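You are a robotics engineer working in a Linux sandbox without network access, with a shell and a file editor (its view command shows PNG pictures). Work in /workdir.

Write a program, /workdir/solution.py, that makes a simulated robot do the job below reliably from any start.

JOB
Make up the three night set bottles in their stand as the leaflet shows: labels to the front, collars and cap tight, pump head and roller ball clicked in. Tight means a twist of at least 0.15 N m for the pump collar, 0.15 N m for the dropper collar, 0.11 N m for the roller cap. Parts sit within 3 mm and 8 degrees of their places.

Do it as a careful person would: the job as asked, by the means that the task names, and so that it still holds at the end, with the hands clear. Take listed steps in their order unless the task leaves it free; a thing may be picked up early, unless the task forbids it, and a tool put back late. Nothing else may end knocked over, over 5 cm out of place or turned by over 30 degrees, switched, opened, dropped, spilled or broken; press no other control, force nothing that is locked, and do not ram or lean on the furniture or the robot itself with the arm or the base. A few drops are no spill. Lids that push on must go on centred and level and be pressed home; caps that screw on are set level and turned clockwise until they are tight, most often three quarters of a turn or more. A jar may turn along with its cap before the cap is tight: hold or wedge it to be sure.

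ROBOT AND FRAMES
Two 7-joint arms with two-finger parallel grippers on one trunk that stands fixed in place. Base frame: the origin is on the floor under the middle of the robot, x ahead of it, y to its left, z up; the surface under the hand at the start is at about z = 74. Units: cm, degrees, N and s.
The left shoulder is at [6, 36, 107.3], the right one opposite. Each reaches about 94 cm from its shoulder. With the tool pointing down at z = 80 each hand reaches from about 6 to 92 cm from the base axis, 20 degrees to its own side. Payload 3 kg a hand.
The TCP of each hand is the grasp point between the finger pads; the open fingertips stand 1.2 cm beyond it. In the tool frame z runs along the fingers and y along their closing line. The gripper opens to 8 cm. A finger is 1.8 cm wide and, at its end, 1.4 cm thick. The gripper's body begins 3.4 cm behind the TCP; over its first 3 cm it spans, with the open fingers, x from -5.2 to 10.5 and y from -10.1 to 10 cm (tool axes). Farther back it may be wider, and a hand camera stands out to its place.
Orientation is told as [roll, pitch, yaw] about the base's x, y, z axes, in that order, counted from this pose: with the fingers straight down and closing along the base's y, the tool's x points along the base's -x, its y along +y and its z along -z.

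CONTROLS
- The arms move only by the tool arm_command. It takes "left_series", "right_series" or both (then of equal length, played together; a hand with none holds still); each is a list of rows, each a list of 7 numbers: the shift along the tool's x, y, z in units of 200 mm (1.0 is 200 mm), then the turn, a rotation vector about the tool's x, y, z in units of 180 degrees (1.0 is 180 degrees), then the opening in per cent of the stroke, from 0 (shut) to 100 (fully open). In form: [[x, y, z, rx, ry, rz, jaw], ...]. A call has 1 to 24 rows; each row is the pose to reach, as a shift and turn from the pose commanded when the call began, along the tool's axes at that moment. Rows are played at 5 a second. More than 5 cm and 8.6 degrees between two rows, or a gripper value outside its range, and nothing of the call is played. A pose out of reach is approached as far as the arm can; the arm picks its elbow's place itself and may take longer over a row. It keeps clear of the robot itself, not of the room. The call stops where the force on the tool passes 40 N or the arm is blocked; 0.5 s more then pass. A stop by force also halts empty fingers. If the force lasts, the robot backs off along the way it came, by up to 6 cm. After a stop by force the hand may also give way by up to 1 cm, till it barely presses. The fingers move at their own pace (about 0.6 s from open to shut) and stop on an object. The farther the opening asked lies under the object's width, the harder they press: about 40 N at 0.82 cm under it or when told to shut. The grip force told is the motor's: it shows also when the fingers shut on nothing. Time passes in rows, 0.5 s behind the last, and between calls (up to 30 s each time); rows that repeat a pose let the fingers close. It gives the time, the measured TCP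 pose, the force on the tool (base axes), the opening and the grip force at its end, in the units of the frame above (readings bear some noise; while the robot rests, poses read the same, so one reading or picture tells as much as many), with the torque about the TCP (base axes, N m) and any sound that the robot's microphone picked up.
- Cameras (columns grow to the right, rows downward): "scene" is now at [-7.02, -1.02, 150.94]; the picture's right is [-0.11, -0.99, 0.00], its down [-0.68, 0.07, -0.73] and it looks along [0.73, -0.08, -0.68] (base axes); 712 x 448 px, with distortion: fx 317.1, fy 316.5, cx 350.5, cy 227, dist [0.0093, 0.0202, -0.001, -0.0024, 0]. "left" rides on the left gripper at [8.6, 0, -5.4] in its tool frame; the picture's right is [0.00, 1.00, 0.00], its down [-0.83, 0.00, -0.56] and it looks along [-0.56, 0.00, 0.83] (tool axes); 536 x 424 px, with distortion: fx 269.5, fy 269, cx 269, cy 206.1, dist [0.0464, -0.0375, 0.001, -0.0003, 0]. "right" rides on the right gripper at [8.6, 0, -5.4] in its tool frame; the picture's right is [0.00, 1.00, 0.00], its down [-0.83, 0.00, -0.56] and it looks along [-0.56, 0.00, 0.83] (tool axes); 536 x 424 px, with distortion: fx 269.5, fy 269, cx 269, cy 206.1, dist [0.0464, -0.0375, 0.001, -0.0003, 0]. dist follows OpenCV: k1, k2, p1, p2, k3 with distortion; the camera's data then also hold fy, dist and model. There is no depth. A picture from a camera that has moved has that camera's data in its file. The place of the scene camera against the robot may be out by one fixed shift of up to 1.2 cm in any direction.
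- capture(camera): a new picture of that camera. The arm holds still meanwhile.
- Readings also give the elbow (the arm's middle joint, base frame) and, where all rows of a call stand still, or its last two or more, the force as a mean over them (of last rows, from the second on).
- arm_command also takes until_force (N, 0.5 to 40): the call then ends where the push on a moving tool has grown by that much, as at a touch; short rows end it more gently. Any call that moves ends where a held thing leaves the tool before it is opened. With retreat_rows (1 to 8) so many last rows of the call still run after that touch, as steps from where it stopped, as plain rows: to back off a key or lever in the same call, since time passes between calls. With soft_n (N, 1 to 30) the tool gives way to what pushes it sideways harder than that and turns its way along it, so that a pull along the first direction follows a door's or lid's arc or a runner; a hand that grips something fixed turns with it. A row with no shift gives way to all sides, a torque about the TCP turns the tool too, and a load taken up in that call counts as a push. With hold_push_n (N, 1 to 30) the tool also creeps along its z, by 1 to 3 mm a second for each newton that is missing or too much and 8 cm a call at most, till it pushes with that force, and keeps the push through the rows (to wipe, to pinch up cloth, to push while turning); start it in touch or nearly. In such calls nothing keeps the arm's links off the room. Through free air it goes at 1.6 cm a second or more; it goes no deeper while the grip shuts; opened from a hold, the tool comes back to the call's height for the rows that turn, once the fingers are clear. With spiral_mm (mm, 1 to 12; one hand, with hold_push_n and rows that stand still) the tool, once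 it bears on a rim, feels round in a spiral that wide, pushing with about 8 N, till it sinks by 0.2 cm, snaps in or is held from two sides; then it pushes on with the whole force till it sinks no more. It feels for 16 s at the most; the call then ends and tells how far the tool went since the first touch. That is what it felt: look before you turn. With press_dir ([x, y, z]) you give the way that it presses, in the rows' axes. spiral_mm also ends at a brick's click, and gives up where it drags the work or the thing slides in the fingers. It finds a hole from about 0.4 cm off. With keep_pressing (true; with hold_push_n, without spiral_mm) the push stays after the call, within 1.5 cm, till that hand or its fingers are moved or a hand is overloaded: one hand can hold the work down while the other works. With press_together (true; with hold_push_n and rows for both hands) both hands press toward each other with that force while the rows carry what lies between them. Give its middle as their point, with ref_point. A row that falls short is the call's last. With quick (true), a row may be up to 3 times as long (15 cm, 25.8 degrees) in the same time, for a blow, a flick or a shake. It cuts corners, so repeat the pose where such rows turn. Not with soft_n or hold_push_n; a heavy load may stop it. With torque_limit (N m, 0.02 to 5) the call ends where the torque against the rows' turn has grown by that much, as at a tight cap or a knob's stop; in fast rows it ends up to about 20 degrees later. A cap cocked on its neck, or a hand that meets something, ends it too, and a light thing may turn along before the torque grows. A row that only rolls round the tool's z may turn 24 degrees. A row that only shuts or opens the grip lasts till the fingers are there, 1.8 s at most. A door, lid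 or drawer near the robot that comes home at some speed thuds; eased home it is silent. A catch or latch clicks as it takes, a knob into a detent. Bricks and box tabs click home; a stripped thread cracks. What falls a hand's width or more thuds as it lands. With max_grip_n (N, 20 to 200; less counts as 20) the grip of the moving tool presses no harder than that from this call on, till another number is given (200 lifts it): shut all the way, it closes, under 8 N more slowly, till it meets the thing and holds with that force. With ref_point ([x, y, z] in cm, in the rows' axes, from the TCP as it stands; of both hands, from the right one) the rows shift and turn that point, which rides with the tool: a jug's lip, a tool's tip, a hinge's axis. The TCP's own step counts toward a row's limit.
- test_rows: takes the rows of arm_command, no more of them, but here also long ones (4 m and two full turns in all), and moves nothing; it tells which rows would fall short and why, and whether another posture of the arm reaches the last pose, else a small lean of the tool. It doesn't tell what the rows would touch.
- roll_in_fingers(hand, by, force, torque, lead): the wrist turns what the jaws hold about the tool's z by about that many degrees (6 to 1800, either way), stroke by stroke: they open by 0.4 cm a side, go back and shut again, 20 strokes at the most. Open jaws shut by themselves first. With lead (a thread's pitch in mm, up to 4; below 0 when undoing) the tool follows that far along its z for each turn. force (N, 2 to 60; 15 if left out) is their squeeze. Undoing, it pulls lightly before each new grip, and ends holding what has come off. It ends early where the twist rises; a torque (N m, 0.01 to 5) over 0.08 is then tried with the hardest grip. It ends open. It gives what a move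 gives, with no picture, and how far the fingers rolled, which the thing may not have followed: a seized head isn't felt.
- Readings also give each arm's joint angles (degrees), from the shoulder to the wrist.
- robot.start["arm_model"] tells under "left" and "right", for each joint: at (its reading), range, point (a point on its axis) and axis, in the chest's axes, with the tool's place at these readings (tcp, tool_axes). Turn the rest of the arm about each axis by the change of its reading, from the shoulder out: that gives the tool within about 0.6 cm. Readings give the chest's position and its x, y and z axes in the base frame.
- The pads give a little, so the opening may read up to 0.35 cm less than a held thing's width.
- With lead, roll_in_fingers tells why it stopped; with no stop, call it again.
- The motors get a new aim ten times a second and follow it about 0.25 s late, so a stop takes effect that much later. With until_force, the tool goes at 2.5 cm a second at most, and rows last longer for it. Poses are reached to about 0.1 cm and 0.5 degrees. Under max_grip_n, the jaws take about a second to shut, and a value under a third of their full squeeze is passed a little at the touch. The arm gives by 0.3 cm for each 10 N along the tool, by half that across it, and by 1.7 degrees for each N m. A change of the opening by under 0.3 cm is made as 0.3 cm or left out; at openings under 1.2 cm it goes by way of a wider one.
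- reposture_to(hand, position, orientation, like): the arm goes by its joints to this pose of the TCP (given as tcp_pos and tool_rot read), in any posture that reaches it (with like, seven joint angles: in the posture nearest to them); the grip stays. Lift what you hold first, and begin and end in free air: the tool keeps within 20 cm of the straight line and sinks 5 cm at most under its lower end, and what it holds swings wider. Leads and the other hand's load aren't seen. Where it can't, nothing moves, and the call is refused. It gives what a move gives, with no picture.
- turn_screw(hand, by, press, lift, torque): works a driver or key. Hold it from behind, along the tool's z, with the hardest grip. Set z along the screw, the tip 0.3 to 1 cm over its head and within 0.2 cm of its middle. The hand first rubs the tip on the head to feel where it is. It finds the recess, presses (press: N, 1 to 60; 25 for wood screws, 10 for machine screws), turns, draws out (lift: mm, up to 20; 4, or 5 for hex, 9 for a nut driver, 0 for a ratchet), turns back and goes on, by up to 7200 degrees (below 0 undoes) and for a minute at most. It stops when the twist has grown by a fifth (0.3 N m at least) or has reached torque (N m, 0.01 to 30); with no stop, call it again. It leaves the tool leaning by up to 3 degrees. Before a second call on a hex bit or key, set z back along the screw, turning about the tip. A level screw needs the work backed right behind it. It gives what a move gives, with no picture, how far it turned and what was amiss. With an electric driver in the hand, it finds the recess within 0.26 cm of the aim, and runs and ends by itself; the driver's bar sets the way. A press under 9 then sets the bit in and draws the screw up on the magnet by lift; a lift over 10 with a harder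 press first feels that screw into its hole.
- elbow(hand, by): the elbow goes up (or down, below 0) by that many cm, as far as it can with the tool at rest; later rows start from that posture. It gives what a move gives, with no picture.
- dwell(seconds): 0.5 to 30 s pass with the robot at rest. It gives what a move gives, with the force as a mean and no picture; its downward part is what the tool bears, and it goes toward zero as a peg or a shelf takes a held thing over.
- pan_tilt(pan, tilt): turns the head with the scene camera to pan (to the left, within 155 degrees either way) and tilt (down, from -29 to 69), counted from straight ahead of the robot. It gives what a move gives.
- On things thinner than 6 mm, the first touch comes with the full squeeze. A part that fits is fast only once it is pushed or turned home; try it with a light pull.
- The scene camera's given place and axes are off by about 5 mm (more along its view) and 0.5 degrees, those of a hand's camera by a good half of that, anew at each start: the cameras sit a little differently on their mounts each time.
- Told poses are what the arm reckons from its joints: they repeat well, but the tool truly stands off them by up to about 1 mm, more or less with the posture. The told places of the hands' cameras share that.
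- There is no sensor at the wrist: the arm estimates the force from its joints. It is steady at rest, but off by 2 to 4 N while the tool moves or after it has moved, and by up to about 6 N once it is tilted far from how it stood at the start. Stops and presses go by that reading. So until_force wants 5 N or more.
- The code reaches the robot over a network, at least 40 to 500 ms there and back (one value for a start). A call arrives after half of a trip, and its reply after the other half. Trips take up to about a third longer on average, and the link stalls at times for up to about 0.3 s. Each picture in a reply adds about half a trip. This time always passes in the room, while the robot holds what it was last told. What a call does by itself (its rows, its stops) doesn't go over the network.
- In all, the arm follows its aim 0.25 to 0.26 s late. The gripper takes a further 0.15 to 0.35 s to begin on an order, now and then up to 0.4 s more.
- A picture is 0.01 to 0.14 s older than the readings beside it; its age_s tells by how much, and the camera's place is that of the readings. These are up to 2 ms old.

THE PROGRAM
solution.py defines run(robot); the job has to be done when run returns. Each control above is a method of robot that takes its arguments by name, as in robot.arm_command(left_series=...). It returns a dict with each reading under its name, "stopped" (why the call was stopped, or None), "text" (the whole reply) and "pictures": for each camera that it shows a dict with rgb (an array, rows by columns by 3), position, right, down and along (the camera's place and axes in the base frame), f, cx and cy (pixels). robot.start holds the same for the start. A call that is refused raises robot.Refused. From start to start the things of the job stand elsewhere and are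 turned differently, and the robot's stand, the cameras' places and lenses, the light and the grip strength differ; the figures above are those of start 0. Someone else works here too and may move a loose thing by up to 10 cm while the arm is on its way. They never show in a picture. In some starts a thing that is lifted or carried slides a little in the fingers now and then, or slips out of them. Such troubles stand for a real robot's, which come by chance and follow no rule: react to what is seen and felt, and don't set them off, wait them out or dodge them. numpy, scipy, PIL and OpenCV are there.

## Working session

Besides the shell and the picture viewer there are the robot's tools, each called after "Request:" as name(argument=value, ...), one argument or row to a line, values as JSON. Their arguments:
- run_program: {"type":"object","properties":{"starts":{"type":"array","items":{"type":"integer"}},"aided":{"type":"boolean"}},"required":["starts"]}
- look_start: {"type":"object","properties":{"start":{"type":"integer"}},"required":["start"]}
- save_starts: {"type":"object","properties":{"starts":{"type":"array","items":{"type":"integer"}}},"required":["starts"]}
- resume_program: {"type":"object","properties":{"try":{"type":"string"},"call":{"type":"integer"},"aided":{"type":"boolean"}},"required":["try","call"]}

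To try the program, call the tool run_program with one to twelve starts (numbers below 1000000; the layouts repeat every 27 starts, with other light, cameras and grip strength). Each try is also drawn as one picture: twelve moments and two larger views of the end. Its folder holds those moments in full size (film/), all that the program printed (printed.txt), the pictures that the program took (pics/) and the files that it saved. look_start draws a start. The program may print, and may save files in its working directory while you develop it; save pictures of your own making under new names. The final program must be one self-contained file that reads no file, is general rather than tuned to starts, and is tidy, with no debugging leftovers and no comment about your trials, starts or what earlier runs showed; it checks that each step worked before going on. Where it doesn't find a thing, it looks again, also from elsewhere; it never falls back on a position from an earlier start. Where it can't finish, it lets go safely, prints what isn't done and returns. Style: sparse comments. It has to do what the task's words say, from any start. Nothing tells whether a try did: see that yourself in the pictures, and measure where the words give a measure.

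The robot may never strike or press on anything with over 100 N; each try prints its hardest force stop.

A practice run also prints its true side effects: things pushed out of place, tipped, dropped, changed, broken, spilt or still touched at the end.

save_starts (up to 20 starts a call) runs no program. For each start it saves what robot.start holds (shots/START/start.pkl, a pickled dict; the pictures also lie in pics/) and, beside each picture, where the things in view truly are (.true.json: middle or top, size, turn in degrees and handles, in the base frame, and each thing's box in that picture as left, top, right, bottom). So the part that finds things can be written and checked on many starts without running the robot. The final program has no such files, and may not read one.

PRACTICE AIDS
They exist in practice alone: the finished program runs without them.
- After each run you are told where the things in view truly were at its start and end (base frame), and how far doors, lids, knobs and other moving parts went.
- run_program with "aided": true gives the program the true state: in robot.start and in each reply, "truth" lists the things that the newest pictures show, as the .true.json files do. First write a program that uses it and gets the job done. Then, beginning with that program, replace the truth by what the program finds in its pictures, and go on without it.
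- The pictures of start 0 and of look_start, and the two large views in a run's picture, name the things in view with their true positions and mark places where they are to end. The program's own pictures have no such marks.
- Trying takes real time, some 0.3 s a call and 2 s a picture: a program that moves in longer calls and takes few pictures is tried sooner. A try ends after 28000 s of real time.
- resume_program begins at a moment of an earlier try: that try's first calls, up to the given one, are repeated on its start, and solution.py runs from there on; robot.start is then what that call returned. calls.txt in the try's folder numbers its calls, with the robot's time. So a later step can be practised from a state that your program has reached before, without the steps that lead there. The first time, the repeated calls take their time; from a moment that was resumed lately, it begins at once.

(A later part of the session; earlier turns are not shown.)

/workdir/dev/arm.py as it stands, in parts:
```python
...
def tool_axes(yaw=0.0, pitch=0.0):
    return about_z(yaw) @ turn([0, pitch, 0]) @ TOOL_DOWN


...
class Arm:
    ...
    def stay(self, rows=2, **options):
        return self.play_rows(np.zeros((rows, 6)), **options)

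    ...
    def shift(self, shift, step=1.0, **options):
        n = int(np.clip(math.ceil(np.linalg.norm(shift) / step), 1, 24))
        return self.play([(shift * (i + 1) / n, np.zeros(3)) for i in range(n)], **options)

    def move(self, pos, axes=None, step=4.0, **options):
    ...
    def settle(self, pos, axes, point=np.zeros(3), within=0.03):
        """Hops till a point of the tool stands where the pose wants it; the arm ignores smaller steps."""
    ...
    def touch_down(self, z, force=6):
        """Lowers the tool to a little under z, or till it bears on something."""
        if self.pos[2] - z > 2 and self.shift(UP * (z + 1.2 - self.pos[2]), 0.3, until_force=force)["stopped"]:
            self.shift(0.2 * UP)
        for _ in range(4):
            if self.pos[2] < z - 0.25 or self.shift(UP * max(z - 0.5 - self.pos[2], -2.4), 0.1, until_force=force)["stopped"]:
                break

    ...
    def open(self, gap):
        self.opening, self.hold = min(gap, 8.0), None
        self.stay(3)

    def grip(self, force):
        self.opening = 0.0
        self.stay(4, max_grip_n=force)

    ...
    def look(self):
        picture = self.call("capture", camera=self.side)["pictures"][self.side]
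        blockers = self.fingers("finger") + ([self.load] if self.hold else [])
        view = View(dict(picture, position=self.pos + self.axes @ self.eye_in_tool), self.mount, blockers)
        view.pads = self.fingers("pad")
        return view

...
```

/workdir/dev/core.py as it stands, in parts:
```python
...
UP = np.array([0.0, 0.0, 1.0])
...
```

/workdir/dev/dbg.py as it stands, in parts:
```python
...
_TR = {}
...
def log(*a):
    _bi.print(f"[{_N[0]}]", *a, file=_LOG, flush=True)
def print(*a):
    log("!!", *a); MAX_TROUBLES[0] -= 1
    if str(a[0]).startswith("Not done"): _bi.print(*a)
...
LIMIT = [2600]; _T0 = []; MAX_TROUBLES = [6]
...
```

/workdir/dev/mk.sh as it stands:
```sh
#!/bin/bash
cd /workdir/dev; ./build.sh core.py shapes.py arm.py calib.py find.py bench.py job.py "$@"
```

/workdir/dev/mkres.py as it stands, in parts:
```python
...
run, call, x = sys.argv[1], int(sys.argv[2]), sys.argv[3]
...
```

```bash
cd /workdir; cat dev/shapes.py
```

```text
STAND_TOP, STAND_HALF, POCKET_FLOOR, TRAY_HALF, TRAY_FLOOR = 2.8, (10.0, 3.8), 0.8, (13.5, 8.0), 0.4
# pocket's place along the stand, half width, shoulder, neck radius, bore radius, height, label (half width, foot, top)
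BOTTLES = {"lotion bottle": (-6.4, 1.9, 8.6, 1.2, 0.72, 10.0, (1.52, 2.37, 7.21)),
           "serum bottle": (0.0, 1.6, 6.6, 0.89, 0.57, 8.0, (1.22, 2.39, 6.03)),
           "eye gel bottle": (6.0, 1.3, 5.8, 0.79, 0.52, 7.2, (0.92, 2.37, 5.23))}
# outer radius, height, radius of the hole
CAPS = {"pump collar": (1.6, 1.75, 0.62), "dropper collar": (1.3, 1.8, 0.62), "roller cap": (1.2, 3.15, 0)}
# parts that stand in a holder: its height over the table and its radius
HOLDERS = {"pump stem": (8.4, 0.95), "pipette": (6.6, 0.8), "roller ball": (1.4, 0.95)}
ROUND = (*CAPS, *HOLDERS)
# In the leaflet's order: what each part goes on and how high it sits there, how far over that seat it meets it and
# a light touch leaves it, and the height, width and force of the grip on it.
Part = namedtuple("Part", "base seat entry rest grip width force")
PARTS = {"stand": Part(None, 0.0, 0.3, 0.0, 2.4, 2.9, 40),
         "lotion bottle": Part("stand", POCKET_FLOOR, 2.0, 0.0, 7.2, 3.8, 30),
         "serum bottle": Part("stand", POCKET_FLOOR, 2.0, 0.0, 5.9, 3.2, 30),
         "eye gel bottle": Part("stand", POCKET_FLOOR, 2.0, 0.0, 5.0, 2.6, 30),
         "pump stem": Part("lotion bottle", 10.0, 7.8, 0.9, 1.5, 1.2, 30),
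         "pump collar": Part("pump stem", -1.25, 1.2, 0.0, 1.4, 3.2, 30),
         "pump head": Part("pump stem", 1.5, 1.1, 0.45, 1.4, 1.8, 40),
         "pipette": Part("serum bottle", 8.0, 6.0, 0.0, 1.6, 1.2, 30),
         "dropper collar": Part("serum bottle", 6.75, 2.95, 0.75, 1.6, 2.6, 30),
         "roller ball": Part("eye gel bottle", 7.2, 0.8, 0.1, 1.32, 1.5, 40),
         "roller cap": Part("eye gel bottle", 6.0, 1.2, 0.7, 2.0, 2.4, 30)}
STAND_WALLS = (-3.05, 3.15)
# The hand in its tool frame: a finger, counted from its pad's face, and the body with its bracket and camera.
FINGER_BOXES = np.array([((-0.9, -0.03, -0.65), (0.9, 1.4, 0.9)), ((-0.9, 0.9, -1.6), (0.9, 2.1, -0.65)),
                         ((-1.0, 1.3, -2.4), (1.0, 2.8, -1.5)), ((-1.1, 1.4, -5), (1.1, 3.3, -2.3))])
PALM_BOXES = np.array([((-1.7, 0, -5), (1.7, 10.1, -3.4)), ((-2.4, 0, -15), (2.4, 10.1, -5)),
                       ((-5.2, 0, -15), (0, 1.6, -4.3)), ((0, 0, -15), (10.5, 2.5, -4.5))])


def make_stand():
    s = Shape()
    hx, hy = STAND_HALF
    s.loop(rectangle(-hx + 0.02, hx - 0.02, -hy, hy, STAND_TOP), step=0.4)
    s.loop(front_rectangle(4.52, -hy, 0.89, 2.31), step=0.4)
    s.boxes.append((np.array([-hx, -hy, 0]), np.array([hx, hy, STAND_TOP])))
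    for at, half, *_ in BOTTLES.values():
        pocket = half + 0.045
        s.loop(rectangle(at - pocket, at + pocket, -pocket, pocket, STAND_TOP))
    along = np.linspace(-9.2, 9.2, 7)
    s.spot("white", [(x, y, STAND_TOP) for x in along for y in (-2.9, 2.9)] + [(x, 0, STAND_TOP) for x in (-9.2, -3, 3, 8.7)])
    s.spot("white", [(x, y, STAND_TOP) for x in along for y in (-6, 6)] + [(x, y, STAND_TOP) for x in (-12, 12) for y in (-2, 0, 2)], -1)
    return s


def make_tray():
    s = Shape()
    hx, hy = TRAY_HALF
    for k in (1, -1):
        s.line((1 - hx, k * (hy - 0.15), 1.2), (hx - 1, k * (hy - 0.15), 1.2), 0.15, 0.6)
        s.line((k * (hx - 0.15), 1 - hy, 1.2), (k * (hx - 0.15), hy - 1, 1.2), 0.15, 0.6)
    for margin, weight in ((-0.9, 1), (0.9, -1)):
        x, y = hx + margin, hy + margin
        s.spot("teal", [(t * x, k * y, 1) for t in np.linspace(-0.85, 0.85, 7) for k in (1, -1)]
               + [(k * x, t * y, 1) for t in np.linspace(-0.75, 0.75, 5) for k in (1, -1)], weight)
    return s


def make_bottle(half, shoulder, neck, bore, height, label, paint):
    s = Shape()
    s.block((-half + 0.015, -half + 0.015, 0), (half - 0.015, half - 0.015, shoulder), 0.25)
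    s.rod(neck, shoulder, height - 0.04, rims=(False, True))
    s.ring(bore, height - 0.04)
    s.loop(front_rectangle(label[0], -half - 0.005, *label[1:]))
    s.spot(paint, np.vstack([circle(half - 0.25, shoulder), circle(neck - 0.15, height - 0.1), circle(half - 0.4, 0.5)]))
    s.spot(paint, circle(half * 1.4 + 1.3, shoulder), -0.5)
    return s


def make_shapes():
    """The things as the leaflet draws them: z up, the front along -y. Inserts count from their seating face."""
    shapes = {"stand": make_stand(), "tray": make_tray()}
    for (name, sizes), paint in zip(BOTTLES.items(), ("pink", "brown", "green")):
        shapes[name] = make_bottle(*sizes[1:], paint)
    for (name, (radius, height, hole)), paint in zip(CAPS.items(), ("gold", "white", "silver")):
        s = shapes[name] = Shape()
        s.rod(radius, 0, height)
        s.spot(paint, circle((radius + hole) / 2, height, 12) if hole else np.vstack([circle(0.3, height, 6), circle(0.95, height)]))
        s.spot(paint, circle(radius + 1.0, height, 12), -0.7)
        if hole:
            s.ring(hole, height)
    s = shapes["pump stem"] = Shape()
    s.rod(1.14, 0, 0.2)
    s.rod(0.6, 0.2, 1.4, rims=(False, True))
    s.rod(0.28, 1.4, 2.6, rims=(False, True))
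    s.rod(0.55, -3.0, 0, rims=(False, False))
    s.rod(0.17, -7.8, -3.5, rims=(False, False))
    s.spot("white", np.vstack([circle(0.85, 0.2), np.outer((0.6, 1.0, 1.4, 1.9, 2.3), UP)]))
    s.spot("white", circle(2.4, 0.8), -0.7)
    s = shapes["pipette"] = Shape()
    s.rod(0.83, 0, 0.12, rims=(True, False))
    s.rod(0.59, 0.12, 2.6, rims=(False, False))
    s.ring(0.001, 2.6, 0.59, n=8)
    s.rod(0.3, -5.2, 0, rims=(False, False))
    s.spot("black", np.vstack([circle(0.3, z, 4) for z in (0.4, 1.2, 2.0, 2.7)]))
    s.spot("black", circle(2.2, 1.6), -0.7)
    s = shapes["roller ball"] = Shape()
    s.rod(0.755, 0, 0.88)
    s.ring(0.45, 0.88)
    s.rod(0.52, -0.8, 0, rims=(True, False))
    s.spot("silver", np.vstack([circle(0.55, 0.8), [(0, 0, 1.1)]]))
    s.spot("silver", circle(1.2, 0.8, 12), -1)
    s = shapes["pump head"] = Shape()
    s.rod(0.9, 0, 1.72)
    s.block((-0.35, -2.39, 1.15), (0.35, -0.8, 1.7), 0.08, 0.15)
    s.spot("crimson", circle(0.6, 1.6), 0.7)
    s.spot("crimson", [(0, y, 1.5) for y in (-1.3, -1.7, -2.1)], 0.3)
    for name, (height, radius) in HOLDERS.items():
        s = shapes[name + " holder"] = Shape()
        s.rod(radius, -height, -0.02)
    s = shapes["pad"] = Shape()
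    for x, z, end in ((0.87, 0.85, 1.3), (0.87, -0.65, 0.83), (-0.87, -0.65, 0.83)):
        s.line((x, 0.25, z), (x, end, z), step=0.1)
    s.line((0.87, 0.93, -0.55), (0.87, 0.93, 0.75), step=0.1)
    s.line((0.87, 1.415, -0.45), (0.87, 1.415, 0.75), step=0.1)
    s = shapes["finger"] = Shape()
    s.boxes = list(FINGER_BOXES)
    return shapes


SHAPES = make_shapes()


def fit(body, views, shift, tilt=0.0, spin=0.0, others=(), frame=np.eye(3), pivot=(0, 0, 0), reaches=(3, 2, 2, 1.5)):
    """Refines a body's pose; shift (cm) and tilt, spin (degrees) are the doubts along and about the frame's axes."""
    point, axes = body.world(pivot), body.axes.copy()

    def place(x):
        body.axes = turn(frame @ x[3:]) @ axes
        body.pos = point + frame @ x[:3] - body.axes @ pivot

    spread = np.maximum(np.r_[np.broadcast_to(shift, 3), np.broadcast_to(tilt, 2), spin], 1e-4)
    return adjust(place, spread, [(view, body) for view in views], others, reaches)[1]
```

```bash
cd /workdir; nproc; cat runs/082*/log.txt | cut -c1-220 | head -50; cat dev/s.sh; cat dev/tr.py
```

```text
2
[1]   307s l arm_1  p[73.51 10.56 87.58] r[-0.2, 0.0, -4.8] F[0.2, 0.4, 1.4] Tz0.09 g2.08/0.0
[2]   308s l arm_2  p[73.48 10.58 87.31] r[-0.2, 0.0, -4.8] F[-1.4, 1.4, 3.0] Tz0.18 g2.08/0.0
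[3]   310s l arm_4 {'max_grip_n': 20} p[73.48 10.58 87.3 ] r[-0.2, 0.0, -4.8] F[-1.5, 1.5, 3.1] Tz0.18 g1.11/20.1
[4]   311s l arm_4  p[73.48 10.58 94.27] r[-0.2, 0.0, -4.8] F[-0.6, -1.8, -1.5] Tz0.02 g1.11/19.5
[5]   capture left
[6]   312s l arm_1  p[73.51 10.5  94.2 ] r[0.2, -0.4, -4.7] F[-0.1, 0.0, -0.1] Tz0.16 g1.11/19.3
[7]   313s l arm_2  p[73.5  10.59 94.2 ] r[0.2, -0.3, -4.7] F[-1.1, 0.0, -0.1] Tz-0.06 g1.11/19.9
[8]   314s l arm_2  p[73.49 10.58 94.29] r[0.2, -0.3, -4.7] F[-0.3, -0.7, 1.3] Tz0.03 g1.11/19.5
[9]   315s l arm_2  p[73.49 10.57 94.29] r[0.2, -0.3, -4.7] F[-0.2, -0.7, 1.4] Tz0.02 g2.19/0.0
[10]   316s l arm_2  p[73.54 10.5  90.28] r[0.2, -0.3, -4.7] F[-2.0, -1.6, 3.2] Tz0.05 g2.19/0.1
[11]   capture left
[11] drop 6.9 lean [0.37 0.19] 0.44 [73.5, 10.6, 83.1] y-116.0 t2 | [73.4, 10.6, 79.8] y-94.0 t0 | 
[12]   317s l arm_2  p[73.43 10.58 87.61] r[0.1, 0.2, -4.2] F[-1.8, 0.8, 1.3] Tz0.03 g2.19/0.0
[13]   318s l arm_2  p[73.52 10.6  87.24] r[0.1, 0.2, -4.2] F[-1.0, -1.1, 3.0] Tz0.02 g2.19/0.0
[14]   320s l arm_4 {'max_grip_n': 20} p[73.5  10.55 87.27] r[-0.3, 0.2, -4.3] F[-3.0, -2.3, 2.5] Tz-0.01 g1.11/19.2
[15]   322s l arm_4  p[73.54 10.54 95.22] r[-0.3, 0.2, -4.3] F[-1.8, 0.7, 0.1] Tz0.01 g1.11/19.0
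[16]   capture left
[17]   322s l arm_1  p[73.49 10.59 95.1 ] r[-0.5, 3.4, -4.3] F[-0.8, -2.0, 3.1] Tz0.04 g1.11/18.2
[18]   324s l arm_2  p[73.48 10.57 95.14] r[-0.5, 3.4, -4.3] F[-1.2, -2.8, 2.4] Tz0.04 g2.21/0.0
[19]   325s l arm_2  p[73.46 10.55 90.36] r[0.1, 0.1, -4.3] F[-1.1, -1.3, 1.5] Tz0.0 g2.21/0.1
[20]   capture left
[20] drop 7.9 lean [-2.98 -0.  ] 0.57 [73.7, 10.3, 85.2] y-107.0 t25 | [73.4, 10.6, 79.8] y-94.0 t0 | 
[20] END 
  stand [72.8, 4.2, 75.4] y-95.0 t0 
  lotion bottle [73.4, 10.6, 79.8] y-94.0 t0 
  serum bottle [72.8, 4.2, 78.8] y-95.0 t0 
  eye gel bottle [72.3, -1.8, 78.4] y-95.0 t0 
  pump stem [73.7, 10.3, 85.2] y-107.0 t25 
  pipette [79.5, -31.5, 79.2] y-84.0 t0 
  pump collar [69.0, 37.0, 75.3] y-90.0 t0 
  pump head [69.2, 27.8, 75.3] y-20.0 t0 
  dropper collar [70.6, -18.9, 75.3] y-84.0 t0 
  roller ball [72.6, -32.3, 75.7] y-84.0 t0 
  roller cap [75.2, -24.5, 76.0] y-84.0 t0 
  left tray [73.0, 31.5, 78.2] y-90.0 t0 
  night set leaflet [105.0, 15.0, 87.3] y-88.0 t0 
  right tray [75.0, -22.5, 77.3] y-84.0 t0
#!/bin/bash
d=${1:-$(ls -d /workdir/runs/* | tail -1)}
grep -vE "^\[[0-9]+\]   " $d/log.txt | grep -E "^\[[0-9]+\] [a-z]" | cut -c1-${2:-200}
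import sys, glob, pickle
run, lo, hi = sys.argv[1], int(sys.argv[2]), int(sys.argv[3]); names = sys.argv[4:]
for f in sorted(glob.glob(f"/workdir/runs/{run}/v*.pkl")):
    n = int(f[-8:-4])
    if lo <= n <= hi:
        r = pickle.load(open(f, "rb"))[1]; t = r.get("truth") or []
        t = t if isinstance(t, list) else t["things"]
        print(n, *[f"{x['name'][:8]} {x['centre']} {x['foot_top_z']} y{x['yaw']} t{x.get('tilt')} |" for x in t if any(k in x["name"] for k in names)])
```

```bash
cd /workdir/runs; for d in 069_* 080_*; do f=$(ls $d/v*.pkl | head -1); echo $d $(stat -c %y $f | cut -c12-19) $(stat -c %y $d/log.txt | cut -c12-19) $(grep -oE "^\[[0-9]+\]   [0-9]+s" $d/log.txt | tail -1) $(ls $d/v*.pkl | wc -l); done; ls 082*; df -h /workdir | tail -1
```

```text
069_start0 14:29:37 15:27:59 [1522] 1900s 332
069_start11 14:29:34 15:20:39 [1361] 1901s 282
069_start14 14:29:03 15:20:22 [1448] 1901s 304
069_start16 14:29:03 15:24:47 [1547] 1901s 331
069_start19 14:29:19 15:30:21 [1866] 1900s 463
069_start2 14:29:03 15:29:47 [1735] 1901s 457
069_start21 14:29:36 15:41:46 [1694] 1902s 569
069_start24 14:29:20 15:24:03 [1562] 1901s 369
069_start3 14:29:35 15:32:36 [1923] 1901s 505
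069_start5 14:29:17 15:22:51 [1715] 1901s 395
069_start7 14:29:03 15:28:03 [1417] 1900s 374
069_start9 14:29:20 15:28:04 [1582] 1901s 407
080_start16 17:19:04 18:21:00 [1743] 2290s 422
080_start24 17:19:03 18:27:27 [2129] 2601s 500
080_start3 17:19:02 18:31:07 [2259] 2600s 539
080_start9 17:19:03 17:59:28 [951] 1554s 192
calls.txt
film
film.png
log.txt
pics
printed.txt
solution.py
v0005.pkl
v0011.pkl
v0016.pkl
v0020.pkl
/dev/vda        252G  7.3G   74G   9% /
```

```bash
cd /workdir/runs/082*; ls pics; python3 -c "
import cv2,glob,numpy as np
fs=sorted(glob.glob('pics/*left.png'))[-4:]
print(fs)
ims=[cv2.imread(f)[::-1,::-1] for f in fs]
cv2.imwrite('/tmp/a.png',np.vstack([np.hstack(ims[:2]),np.hstack(ims[2:4])]))"
```

```text
210_left.json
210_left.png
216_left.json
216_left.png
222_left.json
222_left.png
226_left.json
226_left.png
['pics/210_left.png', 'pics/216_left.png', 'pics/222_left.png', 'pics/226_left.png']
```

View /tmp/a.png

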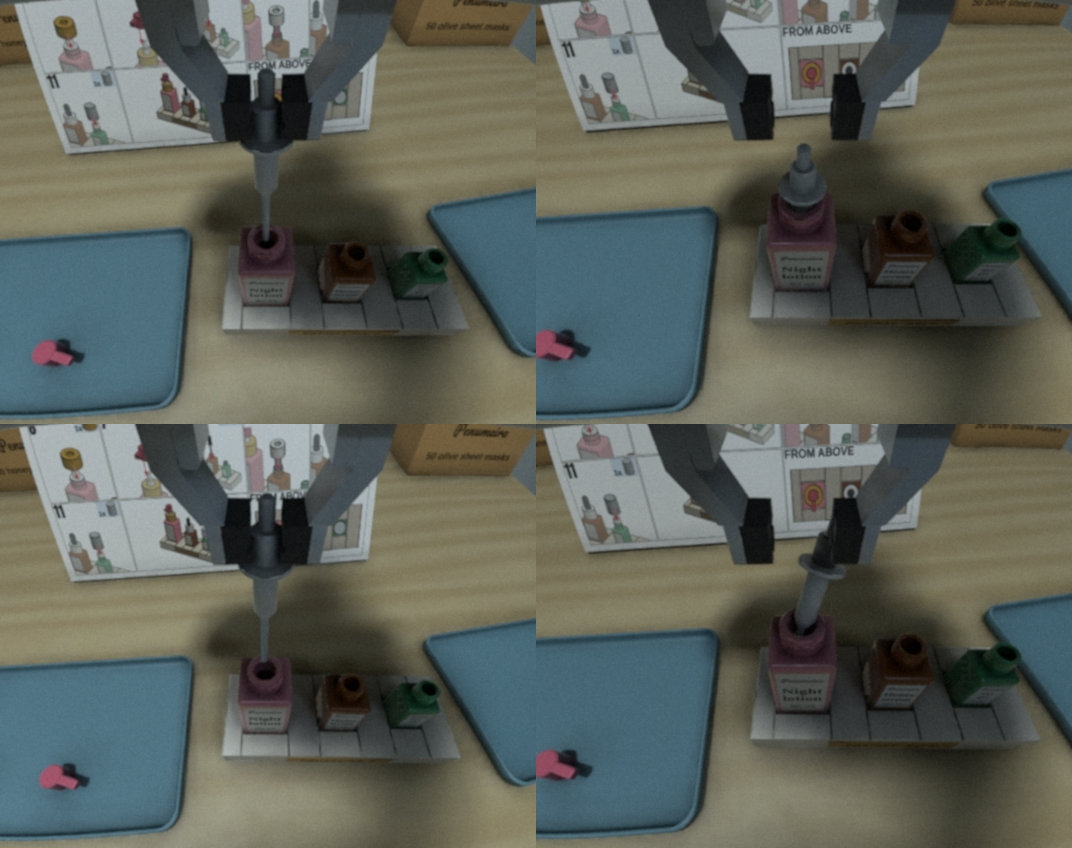

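```bash
cd /workdir/dev; cat > x17.py <<'E'
def experiment(job):
    LIMIT[0] = 700
    a, b = job.arms
    def T(): return " ".join(f"{_TR[n]['centre']} y{_TR[n]['yaw']} t{_TR[n]['tilt']} |" for n in ("pump stem", "lotion bottle"))
    def S(tag): a.look(); log(tag, T(), a.sounds); a.sounds = ""
    H = np.array([73.47, 10.57, 84.8]); A = tool_axes(-4.5); P = H + 2.5 * UP
    rng = np.random.default_rng(2); pops = 0
    for h in [8.5, 9.5, 11, 13] * 20:
        h += rng.uniform(-.15, .15)
        a.opening = 2.2; a.move(P + .3 * UP, A, 3); a.settle(P, A, within=.04); a.grip(20)
        top, axes = a.pos + h * UP, a.axes
        a.move(top, axes, 3); a.settle(top, axes); d = a.pos - top
        a.opening = 2.2; a.stay(2); a.move(P + UP * 6, A, 4); S(f"drop {h + d[2]:.2f} {d[:2]}")
        t = _TR["pump stem"]
        if t["centre"][2] > 83.5 or t["tilt"] > 8: break
        if t["centre"][2] < 83.05:
            pops += 1
            a.call("dwell", seconds=3); S("wait")
            a.opening = 0.8; a.move(P + .8 * UP, A, 1); a.touch_down(85.8); S(f"touch {a.pos}"); a.shift(-.6 * UP, .2); a.stay(5); S(f"press {a.force} {a.pos}")
            a.shift(2 * UP); S("off"); a.call("dwell", seconds=5); S("wait")
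            z = _TR["pump stem"]["centre"][2]
            if z < 83.05:
                a.opening = 2.2; Q = P + (z - 83.1) * UP; a.move(Q + .3 * UP, A, 1); a.settle(Q, A, within=.05); a.grip(20); a.shift(1.3 * UP, .2); S(f"pulled {a.force}"); a.shift(1.2 * -UP, .2, until_force=6); a.open(2.2); S("back")
                if _TR["pump stem"]["centre"][2] < 83.05: break
E
python3 mkres.py 080_start3 173 x17.py
```

```text
['lotion bottle', 'serum bottle', 'eye gel bottle'] pump stem
```

Request:
resume_program(
  try="080_start3",
  call=173,
  aided=true,
)

```text
start 3: the program ran to its end; ended at 1006 s after 638 calls; force stops 0; side effects: none; picture: runs/083_start3/film.png
truly, at the start (base frame, cm): bottle stand middle [72.9, 4.2, 75.4], turned -94.0 degrees; lotion bottle middle [76.0, 34.5, 79.4], turned -76.0 degrees; serum bottle middle [77.2, -14.7, 78.4], turned -104.0 degrees; eye gel bottle middle [76.0, 24.0, 78.0], turned -102.0 degrees; pump stem middle [76.5, 41.0, 79.8], turned -90.0 degrees; dropper pipette middle [79.5, -31.5, 79.2], turned -84.0 degrees; pump collar middle [69.0, 37.0, 75.3], turned -90.0 degrees; pump head middle [69.2, 27.8, 75.3], turned -20.0 degrees; dropper collar middle [70.6, -18.9, 75.3], turned -84.0 degrees; roller ball middle [72.6, -32.3, 75.7], turned -84.0 degrees; roller cap middle [75.2, -24.5, 76.0], turned -84.0 degrees; left serum tray middle [73.0, 31.5, 78.2], turned -90.0 degrees; right serum tray middle [75.0, -22.5, 77.3], turned -84.0 degrees
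truly, at the end (base frame, cm): bottle stand middle [72.8, 4.2, 75.4], turned -95.0 degrees; lotion bottle middle [73.3, 10.6, 79.8], turned -94.0 degrees; serum bottle middle [72.8, 4.2, 78.8], turned -95.0 degrees; eye gel bottle middle [72.3, -1.8, 78.4], turned -95.0 degrees; pump stem middle [73.4, 10.6, 83.1], turned -32.0 degrees; dropper pipette middle [79.5, -31.5, 79.2], turned -84.0 degrees; pump collar middle [69.0, 37.0, 75.3], turned -90.0 degrees; pump head middle [69.2, 27.8, 75.3], turned -20.0 degrees; dropper collar middle [70.6, -18.9, 75.3], turned -84.0 degrees; roller ball middle [72.6, -32.3, 75.7], turned -84.0 degrees; roller cap middle [75.2, -24.5, 76.0], turned -84.0 degrees; left serum tray middle [73.0, 31.5, 78.2], turned -90.0 degrees; night set leaflet middle [105.0, 15.0, 87.3], turned -88.0 degrees; right serum tray middle [75.0, -22.5, 77.3], turned -84.0 degrees
ABORTED
```

```bash
cd /workdir; dev/s.sh "" 170
```

```text
[8] drop 8.47 [0.03 0.  ] [73.4, 10.6, 83.1] y-117.0 t1 | [73.3, 10.6, 79.8] y-95.0 t0 | 
[15] drop 9.40 [0.01 0.02] [73.4, 10.6, 83.1] y-118.0 t1 | [73.3, 10.6, 79.8] y-95.0 t0 | thud
[30] drop 11.20 [0.01 0.01] [73.4, 10.6, 83.1] y-117.0 t2 | [73.3, 10.6, 79.8] y-95.0 t0 | thud
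[46] drop 12.85 [0.01 0.03] [73.4, 10.6, 83.1] y-145.0 t3 | [73.3, 10.6, 79.8] y-95.0 t0 | thud
[53] drop 8.56 [0.02 0.  ] [73.4, 10.6, 83.1] y-145.0 t3 | [73.3, 10.6, 79.8] y-95.0 t0 | 
[63] drop 9.61 [0.04 0.  ] [73.4, 10.6, 83.1] y-141.0 t1 | [73.3, 10.6, 79.8] y-95.0 t0 | thud
[72] drop 10.94 [0.01 0.  ] [73.5, 10.6, 83.1] y-145.0 t3 | [73.3, 10.6, 79.8] y-95.0 t0 | thud
[85] drop 12.93 [ 0.03 -0.01] [73.5, 10.6, 83.1] y-145.0 t3 | [73.4, 10.6, 79.8] y-95.0 t0 | thud
[96] drop 8.48 [ 0.   -0.04] [73.5, 10.6, 83.1] y-150.0 t3 | [73.4, 10.6, 79.8] y-95.0 t0 | 
[108] drop 9.54 [-0.01  0.  ] [73.5, 10.6, 83.1] y-149.0 t3 | [73.4, 10.6, 79.8] y-95.0 t0 | 
[120] drop 11.11 [0.03 0.  ] [73.4, 10.6, 83.1] y-145.0 t3 | [73.3, 10.6, 79.8] y-95.0 t0 | 
[131] drop 12.88 [-0.01 -0.04] [73.4, 10.6, 83.1] y-159.0 t1 | [73.3, 10.6, 79.8] y-95.0 t0 | thud
[140] drop 8.48 [-0.02  0.01] [73.4, 10.6, 83.1] y141.0 t1 | [73.3, 10.6, 79.8] y-95.0 t0 | 
[149] drop 9.52 [-0.01  0.01] [73.4, 10.6, 83.1] y-166.0 t4 | [73.3, 10.6, 79.8] y-95.0 t0 | thud
[161] drop 10.99 [-0.01  0.  ] [73.4, 10.6, 83.1] y-165.0 t1 | [73.3, 10.6, 79.8] y-95.0 t0 | thud
[172] drop 13.05 [-0.02 -0.02] [73.4, 10.6, 83.1] y-167.0 t1 | [73.3, 10.6, 79.8] y-95.0 t0 | thud
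[181] drop 8.66 [0.   0.02] [73.4, 10.6, 83.1] y-167.0 t1 | [73.3, 10.6, 79.8] y-95.0 t0 | 
[193] drop 9.54 [-0.02  0.02] [73.4, 10.6, 83.1] y-166.0 t3 | [73.3, 10.6, 79.8] y-95.0 t0 | thud
[201] drop 11.07 [ 0.02 -0.01] [73.4, 10.6, 83.1] y-162.0 t1 | [73.3, 10.6, 79.8] y-95.0 t0 | thud
[210] drop 12.91 [-0.01  0.03] [73.4, 10.6, 83.1] y-164.0 t1 | [73.3, 10.6, 79.8] y-95.0 t0 | thud
[223] drop 8.52 [-0.03  0.01] [73.4, 10.6, 83.1] y-164.0 t1 | [73.3, 10.6, 79.8] y-95.0 t0 | thud
[231] drop 9.50 [0.01 0.01] [73.4, 10.6, 83.1] y-163.0 t0 | [73.3, 10.6, 79.8] y-95.0 t0 | 
[239] drop 11.13 [0.   0.02] [73.4, 10.6, 83.1] y-164.0 t1 | [73.3, 10.6, 79.8] y-95.0 t0 | thud
[254] drop 13.11 [0.   0.02] [73.4, 10.6, 83.1] y-167.0 t2 | [73.3, 10.6, 79.8] y-95.0 t0 | thud
[266] drop 8.50 [-0.02 -0.01] [73.4, 10.6, 83.1] y-167.0 t2 | [73.3, 10.6, 79.8] y-95.0 t0 | 
[274] drop 9.69 [-0.01  0.02] [73.4, 10.6, 83.1] y-166.0 t2 | [73.3, 10.6, 79.8] y-95.0 t0 | thud
[282] drop 10.91 [-0.01  0.01] [73.4, 10.6, 83.1] y-162.0 t3 | [73.3, 10.6, 79.8] y-95.0 t0 | thud
[294] drop 13.05 [ 0.02 -0.02] [73.4, 10.6, 83.1] y-162.0 t1 | [73.3, 10.6, 79.8] y-95.0 t0 | thud
[303] drop 8.33 [ 0.01 -0.03] [73.4, 10.6, 83.1] y-162.0 t1 | [73.3, 10.6, 79.8] y-95.0 t0 | 
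[313] drop 9.39 [0. 0.] [73.4, 10.6, 83.1] y-164.0 t2 | [73.3, 10.5, 79.8] y-95.0 t0 | thud
[321] drop 10.93 [0.   0.03] [73.4, 10.6, 83.1] y-170.0 t2 | [73.3, 10.5, 79.8] y-95.0 t0 | thud
[331] drop 13.14 [-0.03 -0.01] [73.4, 10.6, 83.1] y-167.0 t2 | [73.3, 10.6, 79.8] y-95.0 t0 | thud
[341] drop 8.61 [0. 0.] [73.4, 10.6, 83.1] y-145.0 t3 | [73.3, 10.6, 79.8] y-95.0 t0 | thud
[350] drop 9.64 [0.01 0.01] [73.4, 10.6, 83.1] y-129.0 t2 | [73.3, 10.6, 79.8] y-95.0 t0 | 
[358] drop 11.01 [0.   0.01] [73.4, 10.5, 83.1] y-128.0 t3 | [73.3, 10.5, 79.8] y-95.0 t0 | thud
[369] drop 12.94 [ 0.01 -0.04] [73.4, 10.6, 83.1] y-126.0 t2 | [73.3, 10.5, 79.8] y-95.0 t0 | thud
[377] drop 8.45 [0.   0.02] [73.4, 10.6, 83.1] y-126.0 t2 | [73.3, 10.5, 79.8] y-95.0 t0 | 
[386] drop 9.55 [-0.01 -0.02] [73.4, 10.5, 83.1] y-122.0 t1 | [73.3, 10.5, 79.8] y-95.0 t0 | thud
[395] drop 11.15 [-0.01  0.02] [73.4, 10.5, 83.1] y-124.0 t2 | [73.3, 10.5, 79.8] y-95.0 t0 | thud
[405] drop 12.95 [-0.02  0.03] [73.4, 10.5, 83.1] y-122.0 t2 | [73.3, 10.5, 79.8] y-95.0 t0 | thud
[414] drop 8.58 [0.03 0.02] [73.4, 10.5, 83.1] y-118.0 t1 | [73.3, 10.5, 79.8] y-95.0 t0 | thud
[424] drop 9.59 [-0.01  0.  ] [73.4, 10.5, 83.1] y-119.0 t1 | [73.3, 10.5, 79.8] y-95.0 t0 | 
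[436] drop 11.05 [-0.02  0.04] [73.4, 10.5, 83.1] y-118.0 t3 | [73.3, 10.5, 79.8] y-95.0 t0 | thud
[445] drop 12.94 [ 0.03 -0.02] [73.4, 10.5, 83.1] y-119.0 t1 | [73.3, 10.5, 79.8] y-95.0 t0 | thud
[452] drop 8.54 [0.   0.01] [73.4, 10.5, 83.1] y-101.0 t4 | [73.3, 10.5, 79.8] y-95.0 t0 | thud
[462] drop 9.50 [0.01 0.03] [73.4, 10.6, 83.1] y-87.0 t4 | [73.3, 10.5, 79.8] y-95.0 t0 | 
[471] drop 11.02 [ 0.03 -0.02] [73.4, 10.6, 83.1] y-77.0 t1 | [73.3, 10.5, 79.8] y-95.0 t0 | thud
[479] drop 12.91 [-0.02  0.02] [73.4, 10.5, 83.1] y-77.0 t1 | [73.3, 10.5, 79.8] y-95.0 t0 | thud
[487] drop 8.45 [0.   0.03] [73.4, 10.6, 83.1] y-79.0 t1 | [73.3, 10.6, 79.8] y-95.0 t0 | 
[495] drop 9.33 [ 0.01 -0.03] [73.4, 10.6, 83.1] y9.0 t2 | [73.3, 10.6, 79.8] y-95.0 t0 | 
[507] drop 11.10 [0.02 0.02] [73.4, 10.6, 83.1] y-3.0 t3 | [73.3, 10.6, 79.8] y-95.0 t0 | thud
[517] drop 13.08 [0.01 0.03] [73.4, 10.5, 83.1] y-4.0 t3 | [73.3, 10.5, 79.8] y-95.0 t0 | thud
[529] drop 8.63 [ 0.02 -0.04] [73.4, 10.5, 83.1] y-3.0 t2 | [73.3, 10.5, 79.8] y-95.0 t0 | 
[541] drop 9.58 [-0.02 -0.01] [73.4, 10.5, 83.1] y-27.0 t1 | [73.3, 10.5, 79.8] y-95.0 t0 | 
[549] drop 11.00 [0.   0.02] [73.4, 10.5, 83.1] y-30.0 t2 | [73.3, 10.5, 79.8] y-95.0 t0 | thud
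[564] drop 13.09 [-0.03  0.02] [73.4, 10.5, 83.1] y-32.0 t3 | [73.3, 10.5, 79.8] y-95.0 t0 | thud
[574] drop 8.47 [-0.02 -0.01] [73.4, 10.5, 83.1] y-37.0 t3 | [73.3, 10.5, 79.8] y-95.0 t0 | thud
[583] drop 9.56 [0.01 0.03] [73.4, 10.5, 83.1] y-37.0 t3 | [73.3, 10.5, 79.8] y-95.0 t0 | 
[591] drop 11.00 [-0.01 -0.02] [73.4, 10.5, 83.1] y-37.0 t2 | [73.3, 10.5, 79.8] y-95.0 t0 | thud
[601] drop 12.93 [0.01 0.  ] [73.4, 10.5, 83.1] y-32.0 t3 | [73.3, 10.5, 79.8] y-95.0 t0 | thud
[612] drop 8.39 [-0.02 -0.03] [73.4, 10.6, 83.1] y-30.0 t3 | [73.3, 10.6, 79.8] y-94.0 t0 | 
[620] drop 9.40 [0.01 0.03] [73.4, 10.6, 83.1] y-32.0 t3 | [73.3, 10.6, 79.8] y-94.0 t0 | thud
[628] drop 10.99 [0.01 0.  ] [73.4, 10.6, 83.1] y-32.0 t2 | [73.3, 10.6, 79.8] y-94.0 t0 | thud
[637] drop 12.92 [ 0.01 -0.03] [73.4, 10.6, 83.1] y-32.0 t3 | [73.3, 10.6, 79.8] y-94.0 t0 | thud
```

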